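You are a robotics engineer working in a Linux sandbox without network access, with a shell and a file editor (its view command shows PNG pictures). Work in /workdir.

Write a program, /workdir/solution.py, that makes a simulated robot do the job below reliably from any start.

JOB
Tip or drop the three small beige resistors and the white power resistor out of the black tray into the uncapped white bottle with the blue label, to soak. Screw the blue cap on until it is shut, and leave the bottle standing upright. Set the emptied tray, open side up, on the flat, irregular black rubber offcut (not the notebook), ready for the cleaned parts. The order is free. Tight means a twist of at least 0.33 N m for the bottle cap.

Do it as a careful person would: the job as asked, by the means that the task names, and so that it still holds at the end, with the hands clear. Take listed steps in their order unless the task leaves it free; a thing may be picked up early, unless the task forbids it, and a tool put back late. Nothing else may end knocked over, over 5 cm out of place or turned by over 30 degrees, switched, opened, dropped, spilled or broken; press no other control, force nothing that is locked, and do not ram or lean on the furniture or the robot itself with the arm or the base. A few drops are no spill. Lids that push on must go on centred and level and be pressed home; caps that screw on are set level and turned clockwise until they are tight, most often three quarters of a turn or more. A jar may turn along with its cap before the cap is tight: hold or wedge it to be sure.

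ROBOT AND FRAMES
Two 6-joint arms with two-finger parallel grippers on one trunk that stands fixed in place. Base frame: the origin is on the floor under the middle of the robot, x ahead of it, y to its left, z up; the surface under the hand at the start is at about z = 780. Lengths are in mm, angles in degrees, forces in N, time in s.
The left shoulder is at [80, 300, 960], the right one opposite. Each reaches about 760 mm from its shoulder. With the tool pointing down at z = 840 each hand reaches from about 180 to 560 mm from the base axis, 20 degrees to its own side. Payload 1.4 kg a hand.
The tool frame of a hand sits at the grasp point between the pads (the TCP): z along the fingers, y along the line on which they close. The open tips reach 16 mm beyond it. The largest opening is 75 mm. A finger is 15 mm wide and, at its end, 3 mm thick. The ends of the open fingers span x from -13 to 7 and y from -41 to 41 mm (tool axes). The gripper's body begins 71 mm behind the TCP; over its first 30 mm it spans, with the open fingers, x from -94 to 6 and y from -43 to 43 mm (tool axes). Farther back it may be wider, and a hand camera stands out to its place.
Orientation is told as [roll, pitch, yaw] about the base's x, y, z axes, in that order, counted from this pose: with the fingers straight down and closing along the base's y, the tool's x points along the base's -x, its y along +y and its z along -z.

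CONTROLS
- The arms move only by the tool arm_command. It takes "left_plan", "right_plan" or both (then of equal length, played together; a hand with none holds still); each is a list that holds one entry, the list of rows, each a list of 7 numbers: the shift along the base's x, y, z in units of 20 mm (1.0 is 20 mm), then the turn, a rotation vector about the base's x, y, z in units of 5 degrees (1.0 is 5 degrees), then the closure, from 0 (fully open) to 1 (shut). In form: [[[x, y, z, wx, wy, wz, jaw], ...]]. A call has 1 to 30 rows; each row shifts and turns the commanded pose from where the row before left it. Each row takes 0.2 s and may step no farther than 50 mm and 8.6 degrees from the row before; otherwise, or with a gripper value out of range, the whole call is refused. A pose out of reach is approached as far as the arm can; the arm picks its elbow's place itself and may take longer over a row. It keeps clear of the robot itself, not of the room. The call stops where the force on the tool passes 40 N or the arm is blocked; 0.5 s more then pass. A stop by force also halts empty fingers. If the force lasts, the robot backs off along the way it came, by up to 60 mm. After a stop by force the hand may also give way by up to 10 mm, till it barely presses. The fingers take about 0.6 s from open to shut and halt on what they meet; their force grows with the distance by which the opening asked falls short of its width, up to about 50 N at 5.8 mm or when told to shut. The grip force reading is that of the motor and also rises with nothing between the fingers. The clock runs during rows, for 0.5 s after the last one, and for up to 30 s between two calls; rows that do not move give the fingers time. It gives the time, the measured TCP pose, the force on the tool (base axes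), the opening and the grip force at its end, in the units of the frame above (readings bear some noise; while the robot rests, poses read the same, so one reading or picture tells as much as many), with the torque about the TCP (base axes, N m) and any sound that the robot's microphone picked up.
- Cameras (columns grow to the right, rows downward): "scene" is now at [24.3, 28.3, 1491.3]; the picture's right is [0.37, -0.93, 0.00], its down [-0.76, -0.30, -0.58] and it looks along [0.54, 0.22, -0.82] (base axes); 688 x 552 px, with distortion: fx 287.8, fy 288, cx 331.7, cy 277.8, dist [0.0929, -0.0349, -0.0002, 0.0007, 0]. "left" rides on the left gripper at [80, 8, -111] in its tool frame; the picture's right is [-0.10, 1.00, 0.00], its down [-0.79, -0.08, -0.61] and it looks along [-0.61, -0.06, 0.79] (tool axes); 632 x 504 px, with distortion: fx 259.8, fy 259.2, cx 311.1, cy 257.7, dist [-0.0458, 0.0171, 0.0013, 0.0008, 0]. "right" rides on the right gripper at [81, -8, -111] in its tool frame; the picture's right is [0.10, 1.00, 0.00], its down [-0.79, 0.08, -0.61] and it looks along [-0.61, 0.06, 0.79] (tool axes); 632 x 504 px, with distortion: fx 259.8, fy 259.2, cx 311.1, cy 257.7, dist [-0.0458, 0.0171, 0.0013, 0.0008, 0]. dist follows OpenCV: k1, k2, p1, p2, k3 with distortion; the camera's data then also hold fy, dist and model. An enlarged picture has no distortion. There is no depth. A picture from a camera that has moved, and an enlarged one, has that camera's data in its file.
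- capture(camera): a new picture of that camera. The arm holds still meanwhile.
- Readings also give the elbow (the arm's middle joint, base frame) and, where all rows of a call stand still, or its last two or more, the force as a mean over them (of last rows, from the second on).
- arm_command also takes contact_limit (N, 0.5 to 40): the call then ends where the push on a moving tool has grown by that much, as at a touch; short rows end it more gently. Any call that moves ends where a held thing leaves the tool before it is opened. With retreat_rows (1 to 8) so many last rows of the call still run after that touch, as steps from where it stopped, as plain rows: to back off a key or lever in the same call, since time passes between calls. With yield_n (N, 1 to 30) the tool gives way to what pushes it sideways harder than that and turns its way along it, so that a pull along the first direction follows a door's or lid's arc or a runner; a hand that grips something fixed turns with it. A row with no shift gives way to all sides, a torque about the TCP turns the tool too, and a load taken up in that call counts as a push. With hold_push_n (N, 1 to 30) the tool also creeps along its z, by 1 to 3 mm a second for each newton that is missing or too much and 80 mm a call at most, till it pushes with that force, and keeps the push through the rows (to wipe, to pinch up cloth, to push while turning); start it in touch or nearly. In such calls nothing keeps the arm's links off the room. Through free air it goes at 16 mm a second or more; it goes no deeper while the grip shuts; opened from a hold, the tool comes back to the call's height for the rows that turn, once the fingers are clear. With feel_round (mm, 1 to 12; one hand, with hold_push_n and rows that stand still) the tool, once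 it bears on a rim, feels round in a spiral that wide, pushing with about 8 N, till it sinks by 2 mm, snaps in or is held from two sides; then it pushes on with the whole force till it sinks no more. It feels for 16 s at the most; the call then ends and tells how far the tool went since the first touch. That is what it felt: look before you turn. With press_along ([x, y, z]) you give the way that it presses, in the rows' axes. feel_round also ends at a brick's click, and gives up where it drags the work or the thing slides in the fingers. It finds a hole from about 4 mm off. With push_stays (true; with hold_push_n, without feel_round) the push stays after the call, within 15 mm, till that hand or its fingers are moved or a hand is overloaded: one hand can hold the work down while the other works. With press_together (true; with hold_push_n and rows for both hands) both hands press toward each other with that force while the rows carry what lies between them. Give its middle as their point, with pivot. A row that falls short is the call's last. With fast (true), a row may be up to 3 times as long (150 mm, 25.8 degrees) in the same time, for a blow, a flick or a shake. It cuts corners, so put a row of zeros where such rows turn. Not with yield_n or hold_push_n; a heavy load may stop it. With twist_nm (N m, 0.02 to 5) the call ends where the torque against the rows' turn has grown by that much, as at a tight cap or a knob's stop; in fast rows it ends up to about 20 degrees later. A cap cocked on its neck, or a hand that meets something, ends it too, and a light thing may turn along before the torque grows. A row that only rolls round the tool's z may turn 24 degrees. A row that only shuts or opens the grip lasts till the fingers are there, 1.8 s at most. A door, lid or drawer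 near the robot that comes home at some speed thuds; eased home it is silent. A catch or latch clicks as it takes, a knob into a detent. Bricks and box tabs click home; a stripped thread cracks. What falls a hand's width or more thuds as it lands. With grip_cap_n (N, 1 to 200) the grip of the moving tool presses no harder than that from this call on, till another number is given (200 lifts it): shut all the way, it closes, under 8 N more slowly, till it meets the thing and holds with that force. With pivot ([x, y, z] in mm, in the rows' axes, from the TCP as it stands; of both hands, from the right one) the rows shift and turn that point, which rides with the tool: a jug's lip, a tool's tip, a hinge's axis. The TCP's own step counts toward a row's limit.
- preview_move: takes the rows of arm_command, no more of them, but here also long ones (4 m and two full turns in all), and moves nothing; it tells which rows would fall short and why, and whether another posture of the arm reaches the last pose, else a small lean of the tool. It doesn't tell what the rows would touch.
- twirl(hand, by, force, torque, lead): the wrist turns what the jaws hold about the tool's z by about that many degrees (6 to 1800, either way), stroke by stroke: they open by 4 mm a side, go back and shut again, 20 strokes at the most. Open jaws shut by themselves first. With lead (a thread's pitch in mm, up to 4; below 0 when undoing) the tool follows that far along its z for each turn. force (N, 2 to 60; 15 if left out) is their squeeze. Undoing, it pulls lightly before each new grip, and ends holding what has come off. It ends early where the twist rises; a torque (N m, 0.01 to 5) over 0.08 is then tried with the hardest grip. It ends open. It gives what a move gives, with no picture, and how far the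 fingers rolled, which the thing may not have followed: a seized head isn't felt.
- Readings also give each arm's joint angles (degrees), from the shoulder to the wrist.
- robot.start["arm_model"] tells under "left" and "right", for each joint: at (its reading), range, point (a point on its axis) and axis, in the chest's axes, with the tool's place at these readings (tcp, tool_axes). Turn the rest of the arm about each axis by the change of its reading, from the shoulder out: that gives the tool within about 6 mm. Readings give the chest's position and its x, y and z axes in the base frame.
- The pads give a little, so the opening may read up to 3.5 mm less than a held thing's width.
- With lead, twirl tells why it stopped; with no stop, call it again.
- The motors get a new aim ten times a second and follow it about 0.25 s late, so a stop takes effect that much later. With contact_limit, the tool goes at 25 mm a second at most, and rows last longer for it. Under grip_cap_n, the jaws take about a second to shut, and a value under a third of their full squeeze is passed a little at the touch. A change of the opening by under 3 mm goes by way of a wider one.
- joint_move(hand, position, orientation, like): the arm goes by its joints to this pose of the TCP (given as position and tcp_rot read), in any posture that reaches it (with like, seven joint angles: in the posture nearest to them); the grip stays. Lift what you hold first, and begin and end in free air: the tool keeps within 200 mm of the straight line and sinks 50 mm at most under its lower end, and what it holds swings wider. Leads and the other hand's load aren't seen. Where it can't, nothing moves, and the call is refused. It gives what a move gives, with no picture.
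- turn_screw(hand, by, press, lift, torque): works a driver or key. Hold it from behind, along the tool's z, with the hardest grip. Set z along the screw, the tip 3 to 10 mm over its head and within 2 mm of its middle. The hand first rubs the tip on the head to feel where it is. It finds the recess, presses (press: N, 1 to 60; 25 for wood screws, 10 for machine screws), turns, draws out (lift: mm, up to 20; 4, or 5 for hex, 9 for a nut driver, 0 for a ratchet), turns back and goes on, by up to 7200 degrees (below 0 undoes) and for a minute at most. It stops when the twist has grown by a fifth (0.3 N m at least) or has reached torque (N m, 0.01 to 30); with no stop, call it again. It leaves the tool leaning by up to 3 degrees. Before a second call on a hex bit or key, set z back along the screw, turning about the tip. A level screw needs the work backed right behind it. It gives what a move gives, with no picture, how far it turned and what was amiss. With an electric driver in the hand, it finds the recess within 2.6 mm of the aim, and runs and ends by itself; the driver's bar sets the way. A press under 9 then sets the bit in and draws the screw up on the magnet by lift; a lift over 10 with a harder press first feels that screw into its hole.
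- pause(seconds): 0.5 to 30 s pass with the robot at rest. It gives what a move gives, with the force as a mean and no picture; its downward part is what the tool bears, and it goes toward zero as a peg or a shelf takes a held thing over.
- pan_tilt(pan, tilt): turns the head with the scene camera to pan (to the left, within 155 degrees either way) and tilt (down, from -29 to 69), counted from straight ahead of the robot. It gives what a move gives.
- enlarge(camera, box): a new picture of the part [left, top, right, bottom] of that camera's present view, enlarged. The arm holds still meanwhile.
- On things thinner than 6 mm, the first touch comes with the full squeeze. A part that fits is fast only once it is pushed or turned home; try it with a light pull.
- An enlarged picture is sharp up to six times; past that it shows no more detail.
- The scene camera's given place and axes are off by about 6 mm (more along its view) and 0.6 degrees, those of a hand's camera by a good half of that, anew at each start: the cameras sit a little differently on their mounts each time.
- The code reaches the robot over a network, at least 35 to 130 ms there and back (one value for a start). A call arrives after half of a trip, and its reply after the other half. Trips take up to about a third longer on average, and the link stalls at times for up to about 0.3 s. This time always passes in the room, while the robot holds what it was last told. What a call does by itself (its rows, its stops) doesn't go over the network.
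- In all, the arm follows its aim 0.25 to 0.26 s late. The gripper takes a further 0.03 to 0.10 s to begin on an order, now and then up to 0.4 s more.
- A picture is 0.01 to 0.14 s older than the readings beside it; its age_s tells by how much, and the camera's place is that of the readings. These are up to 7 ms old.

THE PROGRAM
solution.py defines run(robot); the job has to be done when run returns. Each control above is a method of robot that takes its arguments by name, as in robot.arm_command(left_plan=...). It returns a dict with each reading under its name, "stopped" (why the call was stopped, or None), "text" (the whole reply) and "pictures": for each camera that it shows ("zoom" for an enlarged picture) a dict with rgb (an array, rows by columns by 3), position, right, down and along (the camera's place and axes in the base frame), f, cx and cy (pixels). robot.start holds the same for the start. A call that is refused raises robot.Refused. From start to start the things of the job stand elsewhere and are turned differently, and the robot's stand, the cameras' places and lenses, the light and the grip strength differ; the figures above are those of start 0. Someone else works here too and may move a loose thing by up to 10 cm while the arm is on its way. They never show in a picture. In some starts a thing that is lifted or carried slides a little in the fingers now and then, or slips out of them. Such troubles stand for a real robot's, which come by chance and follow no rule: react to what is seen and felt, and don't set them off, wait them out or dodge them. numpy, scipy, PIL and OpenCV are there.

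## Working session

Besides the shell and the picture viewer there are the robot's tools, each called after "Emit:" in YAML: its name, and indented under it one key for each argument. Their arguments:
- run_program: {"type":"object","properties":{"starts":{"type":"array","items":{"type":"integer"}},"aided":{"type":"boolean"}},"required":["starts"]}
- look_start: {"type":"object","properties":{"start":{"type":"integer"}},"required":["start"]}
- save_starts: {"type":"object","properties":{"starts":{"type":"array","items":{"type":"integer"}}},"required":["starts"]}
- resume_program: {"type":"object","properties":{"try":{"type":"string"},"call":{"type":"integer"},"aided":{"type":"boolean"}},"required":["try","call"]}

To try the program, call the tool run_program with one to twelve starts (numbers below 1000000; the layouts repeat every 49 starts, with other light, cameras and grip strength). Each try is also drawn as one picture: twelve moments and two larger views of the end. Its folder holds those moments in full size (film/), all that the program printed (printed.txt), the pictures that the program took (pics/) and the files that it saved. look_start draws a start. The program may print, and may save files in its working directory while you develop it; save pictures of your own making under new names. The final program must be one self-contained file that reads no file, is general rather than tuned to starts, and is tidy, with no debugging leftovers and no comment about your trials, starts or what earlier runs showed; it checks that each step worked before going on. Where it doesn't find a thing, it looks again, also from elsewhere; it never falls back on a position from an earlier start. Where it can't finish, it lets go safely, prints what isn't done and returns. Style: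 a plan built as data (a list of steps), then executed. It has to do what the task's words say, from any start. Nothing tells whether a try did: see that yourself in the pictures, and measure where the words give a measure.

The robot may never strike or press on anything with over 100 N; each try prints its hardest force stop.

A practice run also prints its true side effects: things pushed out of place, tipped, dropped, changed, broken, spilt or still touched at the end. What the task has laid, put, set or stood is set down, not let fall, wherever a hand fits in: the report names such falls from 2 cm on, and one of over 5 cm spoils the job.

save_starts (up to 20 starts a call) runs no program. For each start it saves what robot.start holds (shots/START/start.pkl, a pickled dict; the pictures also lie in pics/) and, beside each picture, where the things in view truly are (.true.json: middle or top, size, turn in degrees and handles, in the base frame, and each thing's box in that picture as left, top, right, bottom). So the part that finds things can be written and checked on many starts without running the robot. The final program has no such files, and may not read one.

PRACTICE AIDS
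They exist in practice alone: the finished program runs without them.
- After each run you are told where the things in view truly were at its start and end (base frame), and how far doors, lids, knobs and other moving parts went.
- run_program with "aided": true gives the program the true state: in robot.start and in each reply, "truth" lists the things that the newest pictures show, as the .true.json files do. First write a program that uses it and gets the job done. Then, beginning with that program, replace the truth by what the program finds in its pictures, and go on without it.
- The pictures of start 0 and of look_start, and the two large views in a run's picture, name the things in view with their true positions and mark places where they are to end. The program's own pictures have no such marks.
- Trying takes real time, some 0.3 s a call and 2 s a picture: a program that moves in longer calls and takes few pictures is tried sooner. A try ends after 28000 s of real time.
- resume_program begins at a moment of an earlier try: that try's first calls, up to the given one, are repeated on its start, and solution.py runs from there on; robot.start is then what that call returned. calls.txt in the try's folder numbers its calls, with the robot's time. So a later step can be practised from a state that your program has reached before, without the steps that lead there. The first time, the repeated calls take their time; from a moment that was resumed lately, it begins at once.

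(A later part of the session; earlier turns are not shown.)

```bash
cd /workdir && cat src/30_shapes.py
```

```text
# ---------------------------------------------------------------- shapes and their outlines

Edges = namedtuple("Edges", "points tangents inward colour")
Fit = namedtuple("Fit", "pose support")
Thing = namedtuple("Thing", "shape pose")
DARK, BRIGHT, BLUE, ANY = (-0.58, -0.58, -0.58), (0.58, 0.58, 0.58), (-1.0, 0.0, 0.8), (0.0, 0.0, 0.0)


def ring(radius, z, count=72):
    return toward(np.arange(count) * 360 / count) * radius + z * UP


def rounded_box(half_x, half_y, z, corner):
    arc = ring(corner, z, 12) @ about(2, 15).T
    return arc + np.sign(arc) * [half_x - 0.966 * corner, half_y - 0.966 * corner, 0]


def flatten(points, corners, eye):
    """The points as an eye that looks at a solid sees them, in mm at the solid's distance."""
    sight = corners.mean(0) - eye
    right = unit(np.cross(sight, [0.3, 0.2, 0.9]))
    rays = points - eye
    rays = rays * (sight @ sight) / (rays @ sight)[:, None]
    return (rays @ np.array([right, np.cross(unit(sight), right)]).T).astype(np.float32)


def loop_edges(loop, flat, middle, spacing, colour):
    """Samples along a closed run of corners, evenly spaced in its flat image."""
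    sides, lengths = np.roll(loop, -1, 0) - loop, np.linalg.norm(np.roll(flat, -1, 0) - flat, axis=1)
    at = np.interp(np.arange(0.01, lengths.sum() - 0.01, spacing), np.r_[0, np.cumsum(lengths)], np.arange(len(loop) + 1))
    side = at.astype(int)
    points = loop[side] + sides[side] * (at - side)[:, None]
    return Edges(points, unit(sides[side]), unit(middle - points), np.tile(colour, (len(at), 1)))


def silhouette(corners, eye, spacing, colour):
    """The outline of a convex solid as an eye sees it."""
    loop = corners[cv2.convexHull(flatten(corners, corners, eye), returnPoints=False)[:, 0]]
    return loop_edges(loop, flatten(loop, corners, eye), corners.mean(0), spacing, colour)


def circle_edges(radius, z, count, colour, inward=None):
    points = ring(radius, z, count)
    outward = unit(points * [1, 1, 0])
    inward = -outward if inward is None else np.tile(inward, (count, 1))
    return Edges(points, np.cross(UP, outward), inward, np.tile(colour, (count, 1)))


def within(points, corners, eye, margin=0.0):
    """Which points lie inside the outline of a convex solid, as the eye sees them."""
    hull = cv2.convexHull(flatten(corners, corners, eye))
    return np.array([cv2.pointPolygonTest(hull, at, True) > -margin for at in flatten(points, corners, eye).tolist()])


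def only(edges, chosen):
    return Edges(*(column[chosen] for column in edges))


def joined(parts):
    return Edges(*(np.vstack(columns) for columns in zip(*parts)))


class Solid:
    """A convex thing; its origin is the middle of its foot unless told otherwise."""

    def __init__(self, name, corners, spacing, colour, least_support, is_round=False):
        self.name, self.corners, self.spacing, self.colour = name, np.vstack(corners), spacing, colour
        self.least_support, self.is_round = least_support, is_round

    def edges(self, eye):
        return silhouette(self.corners, eye, self.spacing, self.colour)


class Resistor(Solid):
    """A square ceramic body along x with a flat tab at each end; the origin is its middle."""

    def __init__(self, name, body, side, length):
        self.body, self.side, self.length = body, side, length
        ends = [rounded_box(side / 2 - inset, side / 2 - inset, sign * (body / 2 - 0.7 + inset), 0.8 - inset)
                for sign in (-1, 1) for inset in (0.1, 0.6)]
        super().__init__(name, [end[:, [2, 0, 1]] for end in ends], 0.8, ANY, 0.6)

    def edges(self, eye):
        edges = super().edges(eye)
        on_end = abs(edges.points[:, 0]) > self.body / 2 - 0.7
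        return only(edges, ~(on_end & (abs(edges.points[:, 1:]).min(1) < 2.0)))


class Tray(Solid):
    """Long along x. The inner edge of its rim shows even where it lies on something black."""

    def __init__(self):
        profile = [(1.25, 0.0), (0.0, 2.25), (0.0, 15.0), (1.0, TRAY_HEIGHT)]
        super().__init__("tray", [rounded_box(*(TRAY_HALF - inset), z, 5.65 - inset) for inset, z in profile], 2.5, ANY, 0.65)
        self.rim = silhouette(rounded_box(*(TRAY_HALF - 2.6), TRAY_HEIGHT - 0.4, 3.0), 1e4 * UP, 4.0, DARK)

    def edges(self, eye):
        return joined([super().edges(eye), self.rim])


class Offcut(Solid):
    """A flat sheet, long along x."""

    OUTLINE = [(112.9, -0.5), (99.9, 43.3), (71.6, 56.0), (-16.4, 51.0), (-112.9, 53.8),
               (-110.4, 15.3), (-70.6, -25.0), (-18.4, -56.0), (94.1, -34.8)]

    def __init__(self):
        super().__init__("offcut", [[x, y, OFFCUT_HEIGHT] for x, y in self.OUTLINE], 4.0, DARK, 0.55)

    def edges(self, eye):
        return loop_edges(self.corners, self.corners, self.corners.mean(0), self.spacing, self.colour)


class Bottle:
    name, least_support, is_round = "bottle", 0.45, True
    RADIUS, HEIGHT, NECK, MOUTH, BAND = 30.9, 145.0, 12.55, 11.2, (72.6, 90.35)
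    PROFILE = [(27.25, 0.0), (30.6, 3.0), (30.6, 100.6), (30.15, 104.8), (28.7, 107.9), (NECK, 128.6)]

    def __init__(self, capped=False):
        self.capped = capped
        self.body = np.vstack([ring(radius, z) for radius, z in self.PROFILE])
        self.neck = np.vstack([ring(self.NECK, z) for z in (self.PROFILE[-1][1], self.HEIGHT)])
        self.corners = np.vstack([self.body, self.neck])

    def edges(self, eye):
        body, neck = silhouette(self.body, eye, 2.5, ANY), silhouette(self.neck, eye, 1.2, ANY)
        parts = [only(body, ~within(body.points, self.neck, eye, 4.0 if self.capped else 1.0))]
        for z, inward in zip(self.BAND, (UP, -UP)):
            band = circle_edges(self.RADIUS, z, 90, BLUE, inward)
            facing = (unit(eye - band.points) * unit(band.points * [1, 1, 0])).sum(1)
            parts.append(only(band, facing > 0.15))
        if not self.capped:
            parts.append(only(neck, ~within(neck.points, self.body, eye, 0.5)))
            if eye[2] > self.HEIGHT + 40:
                parts.append(circle_edges(self.MOUTH, self.HEIGHT, 60, DARK))
        return joined(parts)

    def gap(self, points):
        """How far points (in the bottle's frame) are from its surface, counting a cap on its neck."""
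        radii, heights = np.array(self.PROFILE + [(CAP_RADIUS, 131.0), (CAP_RADIUS, self.HEIGHT + 3)]).T
        z = np.linspace(0, heights[-1], 38)
        out = np.linalg.norm(points[..., :2], axis=-1, keepdims=True) - np.interp(z, heights, radii)
        return np.hypot(out.clip(0), points[..., 2:] - z).min(-1)


CAP_RADIUS, CAP_HEIGHT = 15.35, 14.7
TRAY_HALF, TRAY_HEIGHT, TRAY_FLOOR, TRAY_WALL = np.array([75.0, 41.0]), 16.0, 4.0, 3.0
OFFCUT_HEIGHT, RESISTOR_TOP = 2.0, 7.0
BOTTLE, CAPPED_BOTTLE = Bottle(), Bottle(capped=True)
CAP = Solid("cap", [ring(CAP_RADIUS, 0), ring(CAP_RADIUS, CAP_HEIGHT - 0.5), ring(CAP_RADIUS - 0.5, CAP_HEIGHT)],
            1.0, BLUE, 0.65, is_round=True)
TRAY, OFFCUT = Tray(), Offcut()
SMALL_RESISTOR = Resistor("small resistor", 22.0, 9.0, 34.0)
POWER_RESISTOR = Resistor("power resistor", 48.0, 10.0, 64.0)


def find_edges(view, image, edges, pose, reach):
    """Seeks each sample's edge across the outline; gives normals, found pixels and their strength."""
    pixels, ahead, inside = (view.project(pose.at(edges.points + 0.2 * way)) for way in (0, edges.tangents, edges.inward))
    along = unit(ahead - pixels)
    normals = along[:, ::-1] * [1, -1]
    normals *= np.where((normals * (inside - pixels)).sum(1, keepdims=True) < 0, -1, 1)
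    span = max(reach * view.pixels_per_mm(pose.p), 2.5)
    steps = 0.5 * np.arange(-int(2 * span) - 2, int(2 * span) + 3)
    across = pixels[:, None] + steps[:, None] * normals[:, None]
    profile = np.mean([pick(image, across + aside * along[:, None]) for aside in (-2, 0, 2)], 0)
    rise, steps = profile[:, 4:] - profile[:, :-4], steps[2:-2]
    contrast = np.where(edges.colour.any(1)[:, None], np.einsum("nsc,nc->ns", rise, edges.colour),
                        np.linalg.norm(rise, axis=-1)).clip(0)
    peak = np.pad((contrast[:, 1:-1] >= contrast[:, 2:]) & (contrast[:, 1:-1] > contrast[:, :-2]), ((0, 0), (1, 1)))
    best = (peak * np.sqrt(contrast) * np.exp(-0.5 * (steps / span) ** 2)).argmax(1).clip(1, len(steps) - 2)
    before, at, after = (contrast[np.arange(len(best)), best + k] for k in (-1, 0, 1))
    offset = steps[best] + 0.25 * np.clip((after - before) / np.maximum(2 * at - before - after, 1e-3), -2, 2)
    return normals, pixels + normals * offset[:, None], at * peak[np.arange(len(best)), best]


def fit_outline(view, shape, guess, spread, reach, first_shift=0.0, pivot=None):
    """Shifts and turns a shape, by about `spread`, till its outline lies on the picture's edges."""
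    image, scale, spread = blur(view.rgb, 0.8), view.pixels_per_mm(guess.p), np.array(spread, float)
    state, support = first_shift / np.maximum(spread, 1e-6), 0.0
    hinge = Pose(guess.p if pivot is None else pivot)

    def posed(u):
        return hinge.moved(*np.split(u * spread, 2)) @ hinge.inverse() @ guess

    for span in np.geomspace(reach, 1.0, 6):
        pose = posed(state)
        whole = shape.edges(pose.local(view.pose.p))
        edges = only(whole, view.sees(pose.at(whole.points)))
        if len(edges.points) < max(12, 0.2 * len(whole.points)):
            return Fit(pose, 0.0)
        normals, found, strength = find_edges(view, image, edges, pose, span)
        trust = np.clip((strength - 4) / 20, 0, 1)

        def miss(u):
            return ((view.project(posed(u).at(edges.points)) - found) * normals).sum(1)

        for tolerance in np.maximum(np.array([0.8, 0.4, 0.2]) * span * scale, 0.7):
            off = miss(state)
            slope = np.array([miss(state + 0.01 * step) - off for step in np.eye(6)]).T / 0.01
            weighted = slope.T * trust / (1 + (off / tolerance) ** 2) ** 2 / (4 + tolerance ** 2)
            state = state - np.linalg.solve(weighted @ slope + np.eye(6), weighted @ off + state)
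        support = float(np.mean((strength > 7) & (abs(miss(state)) < max(1.0, 0.45 * scale))))
    fit_outline.last = edges, normals, found, strength, miss(state)  #DEV
    return Fit(posed(state), support)


def best_fit(view, shape, guess, spread, pivot=None):
    """Fits a shape from the guess and, unless that fit is plainly right, from around it."""
    spread, draw = np.array(spread, float), np.random.default_rng(2)
    reach = min(spread[:3].max(), 0.25 * np.ptp(shape.corners, axis=0)[:2].min() + 1)
    best = Fit(guess, 0.0)
    for shift in [np.zeros(6), *(draw.uniform(-0.9, 0.9, (10, 6)) * spread)]:
        fit = fit_outline(view, shape, guess, spread, reach, shift, pivot)
        if fit.support > best.support + 0.03:
            best = fit
        if best.support > 0.88:
            break
    return best


def surroundings(shape, pose, margin):
    return pose.at(shape.corners + margin * unit(shape.corners - shape.corners.mean(0)))
```

```bash
cd /workdir && cat src/35_finding.py src/40_arm.py
```

```text
# ---------------------------------------------------------------- where things may be in a picture

def blue_spots(view, height):
    """Middles of the blue spots of a cap's or a label's size, taken to be this high over the bench."""
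    wood = wood_colour(view.rgb, view.covered == 0)
    red, green, blue = np.moveaxis(blur(view.rgb, 0.5) * [235, 200, 165] / wood, -1, 0)
    spots = []
    for cells in blobs((blue > 1.02 * red + 5) & (blue > green) & (view.covered == 0), 6):
        spot = view.on_level(cells.mean(0)[::-1], BENCH_Z + height)
        if 60 < len(cells) / view.pixels_per_mm(spot) ** 2 < 3000:
            spots.append(spot - height * UP)
    return spots


def cap_guesses(view):
    return [Pose(spot) for spot in blue_spots(view, CAP_HEIGHT / 2)]


def bottle_guesses(view):
    return [Pose(spot + 0.85 * Bottle.RADIUS * toward(bearing(spot - view.pose.p)))
            for spot in blue_spots(view, np.mean(Bottle.BAND))]


def dark_guesses(view, shape, period, bench):
    """The places where something dark with this outline lies in lighter surroundings."""
    step, half, height = 3.0, 46, shape.corners[:, 2].mean()
    grid = level_grid(Bench.LOW, np.array(Bench.SHAPE) // 3, BENCH_Z + height, step)
    valid = view.sees(grid) & bench.read(bench.top, grid)
    layers = np.dstack([dark_mask(view.sample(grid), valid), valid]).astype(np.float32)

    def dark_share(part):
        dark, seen = np.moveaxis(cv2.filter2D(layers, -1, part / part.sum()), -1, 0)
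        unseen = (0.7 - seen).clip(0)
        return (dark + unseen / 2) / (seen + unseen)

    yaws, scores = np.arange(0, period, 6), []
    for yaw in yaws:
        inside = hull_mask([2 * half + 1] * 2, (shape.corners @ about(2, yaw).T)[:, 1::-1] / step + half)
        rim = inside & ~morph(inside, cv2.MORPH_ERODE, 4)
        beyond = morph(inside, cv2.MORPH_DILATE, 4) & ~morph(inside, cv2.MORPH_DILATE, 1)
        scores.append(dark_share(rim) - dark_share(beyond))
    best = blur(np.max(scores, 0), 1.0)
    peaks = blobs((best == cv2.dilate(best, disc(10))) & (best > 0.4), 1)
    cells = sorted((tuple(peak[0]) for peak in peaks), key=lambda cell: -best[cell])
    note('   dark', shape.name, [(grid[c][:2], round(float(best[c]), 2)) for c in cells[:4]])
    return [Pose(grid[cell] - height * UP, about(2, yaws[np.argmax([score[cell] for score in scores])]))
            for cell in cells[:5]]


def tray_rim_guesses(view, near):
    """The places around a point where straight edges, however faint, make up a frame of the tray's size."""
    tone = np.log(blur(view.rgb.mean(-1), max(view.pixels_per_mm(near), 0.8)) + 12)
    half, frames = np.rint(TRAY_HALF / 2 - 0.6).astype(int), []
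    for yaw in range(0, 180, 3):
        frame = Pose([*near[:2], BENCH_Z + OFFCUT_HEIGHT], about(2, yaw))
        grid = level_grid([-200, -200], [201, 201], TRAY_HEIGHT, 2.0)
        seen = morph(view.sees(frame.at(grid)), cv2.MORPH_ERODE, 1)
        score = 0
        for axis, slope in enumerate(np.gradient(view.sample(frame.at(grid), tone))):
            short, whole = (np.roll([length, 1], axis).tolist() for length in (12, 2 * half[1 - axis] - 5))
            line = cv2.blur(cv2.dilate(abs(cv2.blur(slope * seen, short)).clip(0, 0.03), disc(1)), whole)
            score = score + np.roll(line, half[axis], axis) + np.roll(line, -half[axis], axis)
        best = np.unravel_index(blur(score, 1.0).argmax(), score.shape)
        frames.append((score[best], frame @ Pose(grid[best] * [1, 1, 0])))
    return [pose for _, pose in sorted(frames, key=lambda each: -each[0])[:2]]


def resistors_among(view, grid, mask):
    """The resistors that explain the marked cells of a grid of 1 mm at the height of their tops, longest first."""
    found, left = [], mask.astype(np.float32)
    for kind in (POWER_RESISTOR, SMALL_RESISTOR):
        half, yaws = np.array([kind.body, kind.side]) / 2, np.arange(0, 180, 10)
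        around = [abs(level_grid([-30, -30], [61, 61], 0) @ about(2, yaw))[..., :2] - half for yaw in yaws]
        inside = [out.max(-1) < 0 for out in around]
        beside = [(out.max(-1) > 1.5) & (out.max(-1) < 4) for out in around]
        for _ in range(8):
            filled, spilt = (np.array([cv2.filter2D(left, -1, part / part.sum()) for part in parts])
                             for parts in (inside, beside))
            best = np.unravel_index((filled - 0.4 * spilt).argmax(), filled.shape)
            if filled[best] < 0.75:
                break
            yaw = yaws[best[0]] + bearing(grid[1, 0] - grid[0, 0])
            guess = Pose(grid[best[1:]] + (kind.side / 2 - RESISTOR_TOP) * UP, about(2, yaw))
            fit = best_fit(view, kind, guess, [3, 3, 0.3, 0.1, 0.1, 7])
            note("   resistor", kind.name, filled[best], fit)
            seen = fit.support > kind.least_support
            found += [Thing(kind, fit.pose)] * seen
            if not seen and kind is POWER_RESISTOR:
                break
            left[(abs((fit.pose if seen else guess).local(grid)[..., :2]) < half + 1.5).all(-1)] = 0
    return found


def resistors_in(view, tray):
    inner = TRAY_HALF + 6
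    grid = tray.at(level_grid(-inner, (2 * inner).astype(int), TRAY_FLOOR + RESISTOR_TOP))
    light = blur(view.sample(grid).max(-1), 0.6) > 0.45 * wood_colour(view.rgb, view.covered == 0).max()
    light &= view.sees(grid) & (abs(tray.local(grid)[..., :2]) < TRAY_HALF - TRAY_WALL).all(-1)
    return resistors_among(view, grid, morph(light, cv2.MORPH_CLOSE, 1))


def guesses_for(shape, view, bench):
    if shape.is_round:
        guesses = cap_guesses(view) if shape is CAP else bottle_guesses(view)
    else:
        guesses = dark_guesses(view, shape, 180 if shape is TRAY else 360, bench)
    return [guess for guess in guesses if bench.read(bench.near_top, guess.p)]


# ---------------------------------------------------------------- the robot

FULL_OPENING = 75.0
TIP_Z = 16.0
PAD_MIDDLE = np.array([-2.5, 0.0, 11.0])
TIP_CORNER = np.array([5.2, 1.8, TIP_Z])  # a fingertip's foremost point in its camera; y counts from the pad
FINGER = np.array([[x, y, z] for z, xs, ys in [(16.6, (6, -10.5), (-0.3, 4.0)), (0, (8, -14), (-0.3, 9)),
                                               (-58, (9, -84), (-0.3, 31))] for x in xs for y in ys])
GRIPPER_BODY = np.array([[x, y, z] for x in (8, -96) for y in (-70, 70) for z in (-66, -101)])
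FINGER_BALLS = np.array([[-3, 2, 9, 7], [-4, 3, -5, 10], [-8, 5, -22, 15], [-12, 12, -45, 20],
                         [-35, 8, -38, 16], [-62, 12, -60, 22], [-35, 12, -62, 22]], float)
HAND_BALLS = np.array([[-18, 25, -84, 27], [-18, -25, -84, 27], [-70, 25, -84, 27], [-70, -25, -84, 27],
                       [-48, 0, -120, 40], [-44, 0, -166, 42], [-90, 0, -166, 40],
                       [87, 0, -120, 19], [50, 0, -125, 14], [15, 0, -125, 14]], float)
FRICTION_LAG = np.array([0.15, 0.7, 0.5, 0.2, 0.2, 0.4])
DROOP_LIMIT = np.array([1.0, 3.0, 3.0, 3.0, 1.5, 1.5])
JOINT_SCATTER = 0.15
JOINT_CHOICES = np.array(list(np.ndindex(*[2] * 6)))[1:]


def eased(count, ramp):
    """Shares of a way at which the rows end, slower at both ends."""
    pace = np.minimum(ramp, np.minimum(np.arange(1, count + 1), np.arange(count, 0, -1)))
    return np.cumsum(pace) / pace.sum()


def balls_at(hand, q, opening):
    """Balls that fill the fingers (first), the hand and the arm: centres for each posture, and radii."""
    links = links_at(hand, np.atleast_2d(q))
    finger = FINGER_BALLS + [0, opening / 2, 0, 0]
    balls = np.vstack([finger, finger * [1, -1, 1, 1], HAND_BALLS])
    on_hand = links.p[:, None] + balls[:, :3] @ links.R.transpose(0, 2, 1)
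    on_arm = np.stack([links.pitch + share * (links.elbow - links.pitch) for share in np.linspace(0, 1, 5)], 1)
    return np.concatenate([on_hand, on_arm], 1), np.r_[balls[:, 3], [55.0] * 5]


def gap_to_arm(points, hand, pose, opening):
    centres, radii = balls_at(hand, joints_for(hand, pose), opening)
    return (np.linalg.norm(points[..., None, :] - centres[0], axis=-1) - radii).min(-1)


def fingertip_in(view, tip):
    """The pixel of the dark finger's foremost point; the view and the tip are given in the tool's frame."""
    grey = blur(view.rgb.mean(-1), 0.8)
    middle = view.project(tip)
    near = cv2.circle(np.zeros(grey.shape, np.uint8), middle.astype(int).tolist(), 75, 1, -1) > 0
    finger, behind = np.percentile(grey[near], [2, 50])
    if behind < 1.6 * finger + 15:
        return None
    pixels = max(blobs(near & (grey < (finger + behind) / 2), 1), key=len)[:, ::-1]
    rays = view.rays(pixels)
    lead = view.focal[0] * np.arctan2(rays[:, 0], rays[:, 2])
    apex = pixels[lead > lead.max() - 2].mean(0)
    pointed = 120 < np.sum(lead > lead.max() - 20) < 650
    return apex if pointed and np.linalg.norm(apex - middle) < 62 else None


class Rig:
    """The robot with its latest readings and its head camera."""

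    def __init__(self, robot):
        self.robot = robot
        self.state = dict(robot.start)
        self.lenses = {name: View(picture) for name, picture in robot.start.get("pictures", {}).items()}

    def call(self, control, **arguments):
        try:
            reply = getattr(self.robot, control)(**arguments)
        except self.robot.Refused as refusal:
            raise Failed(f"{control} was refused: {refusal}") from refusal
        self.state.update(reply)
        return reply

    def wait(self, seconds):
        return self.call("pause", seconds=seconds)

    def capture(self, camera):
        self.lenses[camera] = View(self.call("capture", camera=camera)["pictures"][camera])
        return self.lenses[camera]

    def enlarge(self, camera, pixels):
        """An enlarged picture that takes in these pixels of the camera's view."""
        size = self.lenses[camera].size
        low, high = np.clip([pixels.min(0), pixels.max(0)], 0, size)
        half = size / 2 * np.clip(((high - low) / size).max(), 1 / 6, 0.8)
        middle = np.clip((low + high) / 2, half, size - half)
        box = [int(edge) for edge in np.r_[middle - half, middle + half]]
        return View(self.call("enlarge", camera=camera, box=box)["pictures"]["zoom"])


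class Arm:
    """One arm, moved in true poses; `aim` is its commanded pose as the robot itself reckons it."""

    def __init__(self, rig, name):
        self.rig, self.name = rig, name
        self.errors = ArmErrors(name)
        self.aim, self.aim_known = self.reading(), True
        self.opening = min(self.width(), FULL_OPENING)
        self.droop = np.zeros(6)
        self.mount = None
        self.load, self.taken_from, self.way_out = None, None, None

    def reads(self, what):
        return np.array(self.rig.state[f"{self.name}_{what}"], float)

    def reading(self):
        turned = Rotation.from_euler("xyz", self.reads("tcp_rot"), degrees=True).as_matrix()
        return Pose(self.reads("position"), turned @ TOOL_DOWN)

    def pose(self):
        return self.errors.true(self.reading())

    def posture(self):
        return joints_for(self.name, self.aim)

    def angles(self):
        return joints_for(self.name, self.reading())

    def width(self):
        return float(self.reads("gripper_width"))

    def slack(self, *poses):
        """The least angle that any joint has left at these poses."""
        return min(joint_slack(self.errors.joints(pose, rounds=0)) for pose in poses)

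    def play(self, aims, in_touch=False, **options):
        """Runs through the aims; tells why the robot stopped early, or None. Free moves show how the joints droop."""
        closure, rows = float(np.clip(1 - self.opening / FULL_OPENING, 0, 1)), []
        before, late_aim = self.angles(), joints_for(self.name, [self.aim, *aims][-5:][0])
        for aim in aims:
            row = self.aim.way_to(aim) / np.repeat([20, 5], 3)
            parts = int(max(np.linalg.norm(row[:3]) / 2.4, np.linalg.norm(row[3:]) / 1.68)) + 1
            rows += [[*(row / parts).tolist(), closure]] * parts
            self.aim = aim
        for first in range(0, len(rows), 30):
            reply = self.rig.call("arm_command", **{f"{self.name}_plan": [rows[first:first + 30]]}, **options)
            why = reply["stopped"] or ("it fell short" if "out of reach" in reply["text"] else None)
            if why:
                self.aim, self.aim_known = self.reading(), False
                return why
        sense = np.sign(self.posture() - late_aim)
        moved = ((self.angles() - before) * sense > 0.2) & (not in_touch)
        if moved.any() and not self.aim_known:
            self.aim, self.aim_known = pose_at(self.name, self.angles() + self.droop + moved * sense * FRICTION_LAG), True
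        droop = np.clip(self.posture() - self.angles() - sense * FRICTION_LAG, -DROOP_LIMIT, DROOP_LIMIT)
        self.droop += 0.6 * (droop - self.droop) * moved
        return None

    def must_play(self, aims, **options):
        why = self.play(aims, **options)
        if why:
            raise Failed(f"the {self.name} hand was stopped: {why}")

    def aims_for(self, poses):
        """Aims that take the tool through true poses: each moving joint is led by its lag."""
        aim, at, aims = self.posture(), self.angles(), []
        for q in map(self.errors.joints, poses):
            moving = abs(q - at) > 0.15
            aim, at = np.where(moving, q + self.droop + np.sign(q - at) * FRICTION_LAG, aim), np.where(moving, q, at)
            aims.append(pose_at(self.name, aim))
        return aims

    def go(self, pose, step=12.0, **options):
        """Moves in a straight line and slows down at its end."""
        start = self.pose()
        way = start.way_to(pose)
        count = int(max(np.linalg.norm(way[:3]), 3 * np.linalg.norm(way[3:])) / step) + 3
        if self.slack(pose) < 1.5:
            raise Failed(f"the {self.name} arm does not reach {pose.p.round()}")
        self.must_play(self.aims_for([start.part_way(pose, share) for share in eased(count, 3)]), **options)
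        note("   go", self.pose().way_to(pose))

    def sweep(self, postures, step=36.0):
        """Moves through joint postures, easing in and out."""
        corners = [self.posture(), *postures]
        q = np.vstack([np.linspace(a, b, 40) for a, b in zip(corners, corners[1:])])
        links = links_at(self.name, q)
        rows = np.max([np.linalg.norm(np.diff(links.p, axis=0), axis=1) / step,
                       np.linalg.norm(turn_between(links.R[:-1], links.R[1:]), axis=1) / 7.5,
                       abs(np.diff(q, axis=0)).max(1) / 8.0], 0)
        along = np.r_[0, np.cumsum(rows + 1e-9)]
        marks = eased(int(along[-1]) + 5, 5) * along[-1]
        self.must_play([pose_at(self.name, at) for at in np.array([np.interp(marks, along, j) for j in q.T]).T])

    def settle(self, pose, across=0.7, height=0.7, tries=6):
        """Trims the tool onto a pose. Every joint that moves adds scatter, so it moves only those that pay."""
        weights = 1 / np.array([across, across, height, 1.2, 1.2, 1.2])
        for _ in range(tries):
            way = self.pose().way_to(pose) * weights
            note("   settle", way / weights)
            if np.linalg.norm(way) < 1.2:
                return True
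            q = self.angles()
            levers = np.array([pose_at(self.name, q).way_to(pose_at(self.name, q + one)) for one in np.eye(6)]) * weights
            trims = np.array([np.linalg.pinv((levers * moving[:, None]).T) @ way * moving for moving in JOINT_CHOICES])
            left = ((trims @ levers - way) ** 2).sum(1) + JOINT_CHOICES @ ((JOINT_SCATTER * levers) ** 2).sum(1)
            trim = trims[left.argmin()]
            sense = np.sign(trim)
            slack = (0.8 * FRICTION_LAG - sense * (self.posture() - self.droop - q)).clip(0, 2 * FRICTION_LAG)
            self.must_play([pose_at(self.name, self.posture() + 0.9 * trim + sense * slack)])
        return np.linalg.norm(self.pose().way_to(pose) * weights) < 1.2

    def jaws(self, opening, **options):
        self.opening = opening
        self.play([self.aim], in_touch=True, **options)

    def withdraw(self):
        """Lets go and leaves the place of work the way it came."""
        if self.way_out:
            opening, shift = self.way_out
            self.jaws(opening)
            self.load = None
            self.must_play(self.aims_for([self.pose().moved(share * shift) for share in eased(8, 4)]))
            self.way_out = None

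    def seen(self, view):
        """A picture of this hand's camera, put at its true pose and with the gripper marked."""
        on_tool = view.placed(self.mount)
        finger = FINGER + [0, self.width() / 2, 0]
        for part in (finger, finger * [1, -1, 1], GRIPPER_BODY):
            on_tool.cover(part)
        return on_tool.placed(self.pose() @ self.mount)

    def close_up(self, points):
        lens = self.rig.lenses[self.name].placed(self.pose() @ self.mount)
        return self.seen(self.rig.enlarge(self.name, lens.project(points)))

    def gauge(self, shape, guess, doubt):
        """Where a thing stands as seen from this hand, whatever the errors of the arm."""
        self.rig.wait(0.8)
        view = self.close_up(surroundings(shape, guess, 5 + doubt))
        if self.load:
            view.cover(surroundings(self.load.shape, self.load_pose(), 1.5))
        fit = best_fit(view, shape, guess, [doubt] * 3 + [0.7, 0.7, 0 if shape.is_round else 3])
        note("   gauge", shape.name, guess.way_to(fit.pose), fit.support)
        keep(shape.name, view, fit=fit.pose, support=fit.support)
        if fit.support < shape.least_support:
            raise Failed(f"the {self.name} camera does not see the {shape.name} where it was")
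        return fit.pose

    def load_pose(self):
        return self.pose() @ self.load.pose

    def check_load(self):
        """Looks how the held thing now sits in the fingers; tells whether it was seen there."""
        shape, held = self.load
        view = self.close_up(surroundings(shape, self.load_pose(), 12)).placed(self.mount)
        fit = best_fit(view, shape, held, [4, 0.7, 4, 0.7, 8, 0.7], PAD_MIDDLE)
        note("   in hand", self.width(), fit.pose.p, held.way_to(fit.pose), fit.support)
        keep("held", view, fit=fit.pose, support=fit.support, shape=shape.name)
        if fit.support > shape.least_support:
            self.load = Thing(shape, fit.pose)
        return fit.support > shape.least_support

    def find_fingertips(self, stated):
        """The camera's mount that puts both fingertips where it sees them, or None against a dark background."""
        tips = (TIP_CORNER + [0, self.width() / 2, 0]) * [[1, -1, 1], [1, 1, 1]]
        view = self.rig.enlarge(self.name, self.rig.lenses[self.name].placed(stated).project(tips * [1, 1.5, 1])).placed(stated)
        keep("tips", view, hand=self.name, width=self.width())
        found = [fingertip_in(view, tip) for tip in tips]
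        if any(pixel is None for pixel in found):
            return None

        def mount(u):
            return stated.moved(6.0 * u[:3], 0.35 * u[3:])

        fit = least_squares(lambda u: np.r_[(view.placed(mount(u)).project(tips) - found).ravel() / 0.5, u], np.zeros(6))
        note("tips", self.name, fit.x, fit.cost)
        return mount(fit.x) if fit.cost < 12 else None
```

```bash
cd /workdir && cat src/50_cell.py src/55_handling.py
```

```text
# ---------------------------------------------------------------- looking and getting about

HEAD = dict(pan=-10, tilt=60)
TILES = [(200, -500), (430, -330), (430, 0), (430, 330), (660, -330), (660, 0), (660, 330)]
WORK_MIDDLE = np.array([450.0, 0.0, BENCH_Z])
TUCKED = np.array([0.0, 0.0, 85.0, 60.0, 90.0, 0.0])
PARKED = np.array([-95.0, -10.0, 90.0, 40.0, 90.0, 0.0])
FACING_WALL = np.array([0.0, -10.0, 90.0, 30.0, 90.0, 0.0])


def swung(posture, swing):
    return np.r_[swing, posture[1:]]


class Cell:
    """The robot at its bench: what it knows of the things there, and how it sees and moves among them."""

    def __init__(self, robot):
        self.rig = Rig(robot)
        self.arms = {name: Arm(self.rig, name) for name in SIDE}
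        self.bench = None
        self.head_error = 0.0
        self.shapes = {"tray": TRAY, "bottle": BOTTLE, "cap": CAP, "offcut": OFFCUT}
        self.places = {}
        self.bottle_home = None
        self.loose, self.soaking = [], 0
        self.cap_seated = self.cap_tight = False

    def other(self, arm):
        return self.arms["left" if arm.name == "right" else "right"]

    def nearest_arms(self, point):
        return sorted(self.arms.values(), key=lambda arm: apart(arm_base(arm.name), point))

    def clearance(self, arm, postures):
        """The room that the arm has left at each posture: to the low things, the bottle and the other arm."""
        centres, radii = balls_at(arm.name, postures, arm.width())
        other = self.other(arm)
        gaps = [centres[..., 2] - BENCH_Z - TRAY_HEIGHT - 15, gap_to_arm(centres, other.name, other.pose(), other.width())]
        if "bottle" in self.places:
            gaps.append(BOTTLE.gap(self.places["bottle"].local(centres)))
        return (np.min(gaps, 0) - radii).min(1)

    def route(self, arm, goal):
        """Postures that lead to the goal with room to spare; tries ever wider detours."""
        start, draw = arm.posture(), np.random.default_rng(1)
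        best, least = None, np.inf
        for k in range(250):
            size = min(k / 60, 1.5)
            detours = size * (draw.normal(size=(2, 6)) * [8, 12, 12, 15, 5, 10] + [0, -16, 0, 8, 0, 0])
            corners = [start, start + detours[0], goal + detours[1], goal]
            q = np.vstack([np.linspace(a, b, n) for a, b, n in zip(corners, corners[1:], (10, 40, 10))])
            if k and min(map(joint_slack, corners[1:3])) < 3:
                continue
            q += arm.errors.joint_errors(q, arm.errors.values)
            room = self.clearance(arm, q)
            gone = np.r_[0, np.cumsum(np.linalg.norm(np.diff(links_at(arm.name, q).p, axis=0), axis=1))]
            wanted = np.minimum(35, np.minimum(room[0] + 0.2 * gone, room[-1] + 0.2 * (gone[-1] - gone)) - 3)
            if (wanted - room).max() < least:
                best, least = corners[1:], (wanted - room).max()
            if least <= 0:
                break
        note("   route", arm.name, k, least, goal)
        if least > 12:
            raise Failed(f"the {arm.name} arm has no free way to where it is needed")
        return best

    def travel(self, arm, pose, step=36.0):
        goal = arm.errors.joints(pose)
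        if joint_slack(goal) < 0.5:
            raise Failed(f"the {arm.name} arm does not reach {pose.p.round()}")
        arm.sweep(self.route(arm, goal), step)

    def park(self, arm):
        if abs(arm.posture() - PARKED).max() > 5:
            arm.sweep([*self.route(arm, swung(TUCKED, arm.posture()[0])), PARKED])

    def park_both(self):
        for arm in self.arms.values():
            self.park(arm)

    def wide_view(self, camera):
        """A camera's whole view at its true pose; a hand's camera also teaches the arm its errors."""
        if camera == "scene":
            view = self.rig.capture(camera)
            return keep("scene", view.placed(view.pose.raised(-self.head_error)))
        arm = self.arms[camera]
        self.rig.wait(0.8)
        view = arm.seen(self.rig.capture(camera))
        fixed = self.bench.fix(view, 25, [[0, 0, 0]]) if arm.errors.samples else None
        fixed = fixed or self.bench.fix(view, 65, [swing * UP for swing in (0, 3.5, -3.5, 7, -7)])
        if fixed:
            note("   fix", camera, arm.pose().way_to(fixed.pose @ arm.mount.inverse()))
            arm.errors.learn(arm.reading(), fixed.pose @ arm.mount.inverse())
        else:
            note("   NO FIX")
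        return keep("wide", fixed or view, tool=arm.pose(), reading=arm.reading(), hand=camera, fixed=bool(fixed))

    def close_view(self, camera, points):
        if camera != "scene":
            return self.arms[camera].close_up(points)
        lens = self.rig.lenses[camera]
        view = self.rig.enlarge(camera, lens.placed(lens.pose.raised(-self.head_error)).project(points))
        return view.placed(view.pose.raised(-self.head_error))

    def last_place(self, name):
        return self.places.get(name, self.places.get("bottle", Pose(WORK_MIDDLE)))

    def standing(self, margin):
        """The corners of each known thing that stands up from the bench."""
        return [surroundings(self.shapes[name], pose, margin) for name, pose in self.places.items() if name != "offcut"]

    def touches_offcut(self, shape, pose):
        offcut = self.places.get("offcut")
        return bool(offcut) and (self.bench.patch(offcut.at(OFFCUT.corners)) & self.bench.patch(pose.at(shape.corners))).any()

    def examine(self, camera, shape, guess, doubt, free_height=0.5):
        """The pose of a thing that rests within about `doubt` mm of the guess, or None."""
        view, tilt = self.close_view(camera, surroundings(shape, guess, 8 + doubt)), 0.4
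        if shape is OFFCUT:
            view.covered |= ~self.bench.read(self.bench.top, view.on_level(np.indices(view.size).T, BENCH_Z))
            for corners in self.standing(4):
                view.cover(corners)
        elif shape.name != "bottle" and self.touches_offcut(shape, guess):
            free_height, tilt = 3.0, 2.0
        best = best_fit(view, shape, guess, [doubt, doubt, free_height, tilt, tilt, 0 if shape.is_round else 5])
        note("   examine", camera, shape.name, guess.way_to(best.pose), best.support)
        keep(shape.name, view, fit=best.pose, support=best.support, camera=camera)
        return best.pose if best.support > shape.least_support else None

    def guesses_in(self, view, name):
        guesses = guesses_for(self.shapes[name], view, self.bench)
        return sorted(guesses, key=lambda each: apart(each.p, self.last_place(name).p))[:4]

    def guesses(self, camera, name):
        """Where a thing may be in a camera's present view; closer looks follow only when they are needed."""
        view, last = self.wide_view(camera), self.places.get(name)
        guesses = self.guesses_in(view, name)
        if last:
            guesses.insert(sum(apart(guess.p, last.p) < 60 for guess in guesses), last)
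        yield from guesses
        if name == "tray" and "offcut" in self.places:
            yield from tray_rim_guesses(view, self.places["offcut"].p)
        if self.shapes[name].is_round and camera == "scene":
            yield from self.guesses_in(self.close_view(camera, self.last_place(name).p + ring(280, 0)), name)

    def spot(self, camera, name, free_height=1.0):
        """Seeks a thing in all of a camera's present view, and notes its place."""
        for guess in self.guesses(camera, name):
            pose = self.examine(camera, self.shapes[name], guess, 12, free_height)
            if pose:
                self.places[name] = pose
                return pose
        return None

    def lookouts(self, arm, target):
        """High poses from which a hand's camera sees the target and the bench around it."""
        base = arm_base(arm.name)
        heading = np.clip(bearing(target - base), -45, 45)
        return [Pose(base + radius * toward(heading + aside) + 40 * UP, tool(heading + turned, lean))
                for radius, aside, turned, lean in [(390, 0, 0, 15), (430, -18, 25, 25), (430, 18, -25, 25)]]

    def search(self, look, target):
        """Looks from the head, then from both hands around the target, till `look` gives something."""
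        self.park_both()
        found = look("scene")
        for arm in self.nearest_arms(target):
            for lookout in self.lookouts(arm, target):
                if not found:
                    self.travel(arm, lookout)
                    found = look(arm.name)
            self.park(arm)
        return found

    def find(self, name):
        pose = self.search(partial(self.spot, name=name), self.last_place(name).p)
        if pose is None:
            raise Failed(f"the {name} is not to be seen")
        note("found", name, pose)
        return pose

    def look_at(self, arm, shape, guess, doubt):
        self.wide_view(arm.name)
        pose = self.examine(arm.name, shape, guess, doubt)
        if pose is None:
            raise Failed(f"the {shape.name} is no longer seen where it was")
        return pose

    def clear_the_view(self):
        self.rig.call("pan_tilt", **HEAD)
        for arm in self.arms.values():
            arm.go(arm.pose().raised(95))
            arm.sweep([swung(TUCKED, arm.posture()[0]), PARKED])

    def bench_tiles(self):
        return [keep("map", self.close_view("scene", [x, y, BENCH_Z] + rounded_box(140, 185, 0, 1))) for x, y in TILES]

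    def map_bench(self):
        """Maps the bench; the tray's known size tells how far the head camera's height is off."""
        self.wide_view("scene")
        tiles = self.bench_tiles()
        self.bench = Bench(tiles)
        tray = self.spot("scene", "tray", free_height=20)
        if tray:
            error = tray.p[2] - BENCH_Z
            self.head_error, self.places["tray"] = self.head_error + error, tray.raised(-error)
            self.bench = Bench([tile.placed(tile.pose.raised(-error)) for tile in tiles])
        self.spot("scene", "bottle")

    def calibrate(self, name):
        """Finds where the hand's camera sits against its fingers, and a first measure of the arm's errors."""
        arm, mounts = self.arms[name], []
        for swing in (-45, -20, 0, 20, -70, -95):
            arm.sweep([swung(FACING_WALL, swing)])
            self.rig.wait(0.8)
            mount = arm.find_fingertips(arm.reading().inverse() @ self.rig.capture(name).pose)
            if mount and any(np.linalg.norm(mount.local(TIP_CORNER) - each.local(TIP_CORNER)) < 0.8 for each in mounts):
                arm.mount = mount
                break
            mounts += [mount] if mount else []
        else:
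            raise Failed(f"the {name} camera does not make out its fingertips")
        target = min([each.p for each in self.places.values()] or [WORK_MIDDLE], key=lambda p: apart(p, arm_base(name)))
        for lookout in self.lookouts(arm, target):
            self.travel(arm, lookout)
            self.wide_view(name)
        self.park(arm)
        if not arm.errors.samples:
            raise Failed(f"the {name} camera does not recognise the bench")


# ---------------------------------------------------------------- taking, carrying and setting down

Hold = namedtuple("Hold", "grips width opening depth squeeze lift")
HEADINGS = np.arange(0, 360, 15)


def pinch(point, heading, lean, depth):
    """The tool's pose with its pads centred on a point and their lowest corner this deep below it."""
    R = tool(heading, lean)
    along = TIP_Z + (depth + (TIP_CORNER[0] - PAD_MIDDLE[0]) * R[2, 0]) / R[2, 2]
    return Pose(point - R @ [PAD_MIDDLE[0], 0, along], R)


def round_grips(height, leans, depth):
    return [pinch(height * UP, heading, lean, depth) for heading in HEADINGS for lean in leans]


def wall_grips():
    x, y = TRAY_HALF - TRAY_WALL / 2
    walls = [([along, side * y], 0) for along in (-48, -24, 0, 24, 48) for side in (-1, 1)] + [([-x, 0], 90), ([x, 0], 90)]
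    return [pinch([*at, TRAY_FLOOR + 7], heading + flip, lean, 5.0)
            for at, heading in walls for flip in (0, 180) for lean in (0, 15, 28, 40)]


def upright_grips(kind):
    """Grips across a lying resistor that leave enough of it sticking out on the camera's side."""
    off_middle = max(18.5 - kind.body / 2, 0.5)
    return [pinch(off_middle * toward(heading), heading, 0, kind.side / 2 - 2) for heading in (0, 180)]


def resistor_hold(kind):
    grips = [Pose([0, 0, abs(tilt) / 15], about(0, tilt)) @ pinch(np.zeros(3), heading, lean, kind.side / 2 - 2)
             for heading in (0, 180) for lean in (0, 20, 35) for tilt in (-25, -12, 0, 12, 25)]
    return Hold(grips, kind.side, kind.side + 11, 8, 40, 18)


HOLDS = {
    TRAY: Hold(wall_grips(), TRAY_WALL, 17, 11, 200, 16),
    CAP: Hold(round_grips(CAP_HEIGHT / 2, (0, 10, 20, 30, 40), 5.3), 2 * CAP_RADIUS, 46, 14, 40, 18),
    BOTTLE: Hold(round_grips(Bottle.HEIGHT - 7, (15, 30, 45, 55), 8.5), 2 * Bottle.NECK, 44, 17, 40, 14),
    CAPPED_BOTTLE: Hold(round_grips(Bottle.HEIGHT - 4, (15, 30, 45, 55), 9.0), 2 * CAP_RADIUS, 46, 18, 40, 14),
    SMALL_RESISTOR: resistor_hold(SMALL_RESISTOR),
    POWER_RESISTOR: resistor_hold(POWER_RESISTOR),
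}


def ease(arm, poses, opening, bottle):
    """The lesser of the joints' slack (degrees) and the room to the bottle (mm) at these poses and over them."""
    poses = [pose.raised(height) for pose in poses for height in (0, 45)]
    slack = arm.slack(*poses)
    if slack < 0 or bottle is None:
        return slack
    centres, radii = balls_at(arm.name, [joints_for(arm.name, pose) for pose in poses], opening)
    return min(slack, (BOTTLE.gap(bottle.local(centres)) - radii).min())


def finger_room(grip, opening, resistors):
    """How far the open fingertips stay from these resistors."""
    tips = grip.at([[x, side * (opening / 2 + y), 12] for x in (-10, -2, 6) for y in (-4, 4) for side in (-1, 1)])
    gaps = [np.linalg.norm((abs(pose.local(tips)[:, :2]) - [kind.length / 2, kind.side / 2]).clip(0), axis=1).min()
            for kind, pose in resistors]
    return min(gaps, default=np.inf)


def lean_of(pose):
    return angle_between(pose.R[:, 2], -UP)


def take(cell, arm, thing, grip):
    """Comes down on a thing, looking twice on the way, and shuts on it; `grip` is the tool's pose on the thing."""
    (shape, pose), hold = thing, HOLDS[thing.shape]
    arm.jaws(hold.opening)
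    cell.travel(arm, (pose @ grip).raised(hold.depth + 35))
    pose = cell.look_at(arm, shape, pose, 10)
    arm.way_out = hold.opening, 40 * UP
    arm.go((pose @ grip).raised(hold.depth + 6))
    arm.settle((pose @ grip).raised(hold.depth + 6), 1.5, 2.0, tries=3)
    pose = cell.look_at(arm, shape, pose, 4)
    arm.settle((pose @ grip).raised(hold.depth + 6), 1.0, 2.0, tries=3)
    arm.go((pose @ grip).raised(1.0), step=5)
    if arm.pose().p[2] - (pose @ grip).p[2] < 4.5:
        arm.settle(pose @ grip, 1.0, 0.8, tries=3)
    if np.linalg.norm(arm.pose().p - (pose @ grip).p) > 3.5:
        raise Failed(f"the fingers did not get down beside the {shape.name}")
    arm.jaws(0, grip_cap_n=hold.squeeze)
    cell.rig.wait(0.5)
    note("gripped", shape.name, arm.width(), arm.reads("grip_force"), arm.pose().way_to(pose @ grip))
    if not is_holding(arm, shape):
        raise Failed(f"the fingers shut to {arm.width():.1f} mm instead of holding the {shape.name}")
    held = arm.pose().inverse() @ pose
    held.p[1] = grip.inverse().p[1]
    arm.load, arm.taken_from = Thing(shape, held), pose


def is_holding(arm, shape):
    width = HOLDS[shape].width
    return max(width - 3.5, 0.4) < arm.width() < width + 3


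def lower_and_release(arm, pose):
    arm.go(pose.raised(4), step=6)
    arm.settle(pose.raised(4), 2.0, 1.5, tries=2)
    arm.go(pose.raised(-0.5), step=3, in_touch=True)
    arm.withdraw()


def put_back(cell, arm):
    """Sets a held thing down: on the spot if it is carried low, else where it was taken."""
    pose, origin = arm.pose(), arm.taken_from @ arm.load.pose.inverse()
    if pose.p[2] - origin.p[2] < 25:
        origin = pose.raised(origin.p[2] - pose.p[2])
    else:
        arm.go(pose.raised(20))
        cell.travel(arm, origin.raised(35), step=25)
    lower_and_release(arm, origin)


def carry(cell, thing, goals, resistors=()):
    """Takes a thing, carries it low and straight to the handiest of the goals, and sets it down."""
    (shape, pose), hold = thing, HOLDS[thing.shape]
    bottle = None if shape.name == "bottle" else cell.places.get("bottle")
    choices = []
    for arm, grip in product(cell.arms.values(), hold.grips):
        if arm.slack(pose @ grip) > 5 and finger_room(pose @ grip, hold.opening, resistors) > 6:
            for goal in goals:
                way = [pose.part_way(goal, share) @ grip for share in np.linspace(0, 1, 5)]
                margin = ease(arm, way, hold.opening, bottle)
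                effort = 0.15 * lean_of(grip) + 0.08 * np.linalg.norm(grip.p[:2]) + 0.01 * abs(pose.way_to(goal)[5])
                choices += [(min(margin, 20) - effort, arm, grip, goal)] * bool(margin > 5)
    if not choices:
        return False
    _, arm, grip, goal = max(choices, key=lambda choice: choice[0])
    note("CARRY", shape.name, _, arm.name, grip, goal)
    take(cell, arm, thing, grip)
    lifted = arm.pose().raised(hold.lift)
    arm.go(lifted, step=5)
    arm.settle(lifted, 4.0, 2.0, tries=3); tnote(shape.name)
    arm.check_load()
    start = arm.load_pose()
    way = start.way_to(goal.raised(hold.lift))
    shares = eased(int(max(np.linalg.norm(way[:3]) / 12, abs(way[5]) / 5)) + 5, 4)
    arm.must_play(arm.aims_for([start.part_way(goal.raised(hold.lift), share) @ arm.load.pose.inverse() for share in shares]))
    cell.wide_view(arm.name)
    arm.check_load()
    arm.settle(goal.raised(hold.lift) @ arm.load.pose.inverse(), 2.0, 2.0, tries=2)
    tnote(shape.name)
    lower_and_release(arm, goal @ arm.load.pose.inverse())
    tnote(shape.name, "bag")
    if shape.name in cell.places:
        cell.places[shape.name] = goal
    return True


def free_spots(cell, thing):
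    """Poses on bare wood, nearest first, to which a thing can be carried low and straight."""
    shape, pose = thing
    view = keep("ground", cell.close_view("scene", pose.p + rounded_box(330, 330, 0, 1)))
    bare = morph(Bench([view]).wood, cv2.MORPH_CLOSE, 3) | cell.bench.behind(view, surroundings(shape, pose, 14))
    bare &= cell.bench.top
    if shape.name == "bottle":
        bare |= cell.bench.patch(cell.bottle_home.at(ring(Bottle.RADIUS + 22, 0)))
    for name in cell.places.keys() - {shape.name}:
        bare &= ~cell.bench.patch(cell.places[name].at(cell.shapes[name].corners))
    room = cv2.distanceTransform(bare.astype(np.uint8), cv2.DIST_L2, 3)
    rim = silhouette(shape.corners, 1e4 * UP, 10, ANY).points
    foot = np.vstack([rim * share for share in (1, 0.7, 0.3)])

    def crowding(place, margin):
        return np.mean(cell.bench.read(room, place.at(foot)) < margin)

    shifts = level_grid([-300, -300], [51, 51], 0, 12).reshape(-1, 3)
    moves = product(shifts, [0] if shape.is_round else range(-90, 91, 30))
    for shift, yaw in sorted(moves, key=lambda move: np.linalg.norm(move[0]) + 0.6 * abs(move[1])):
        goal = Pose(pose.p + shift, about(2, pose.yaw + yaw))
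        if crowding(goal, 12) == 0:
            on_the_way = max(crowding(pose.part_way(goal, share), 5) for share in np.linspace(0, 1, 10))
            if isinstance(shape, Resistor) or on_the_way <= crowding(pose, 5):
                yield goal


def relocate(cell, thing, suits, resistors=()):
    """Carries a thing to the nearest free spot that suits."""
    goals = islice(filter(suits, free_spots(cell, thing)), 40)
    if not any(carry(cell, thing, [goal], resistors) for goal in goals):
        raise Failed(f"there is no better place within reach for the {thing.shape.name}")


def line_up(arm, bottle, target, tolerance, load_in_view=True):
    """Looks and trims till the held thing is where `target` puts it over the bottle; gives the bottle as last seen."""
    arm.go(target(bottle), step=7)
    for _ in range(7):
        bottle = arm.gauge(BOTTLE, bottle, 5)
        if load_in_view and not arm.check_load():
            raise Failed(f"the {arm.load.shape.name} is not seen between the fingers")
        off = arm.pose().way_to(target(bottle))
        note("   off", off); compare(arm, bottle)
        if np.linalg.norm(off[:2]) < tolerance and abs(off[2]) < 3:
            return bottle
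        arm.settle(target(bottle), 0.6, 1.5)
    raise Failed(f"the {arm.load.shape.name} does not come to rest over the bottle's mouth")
```

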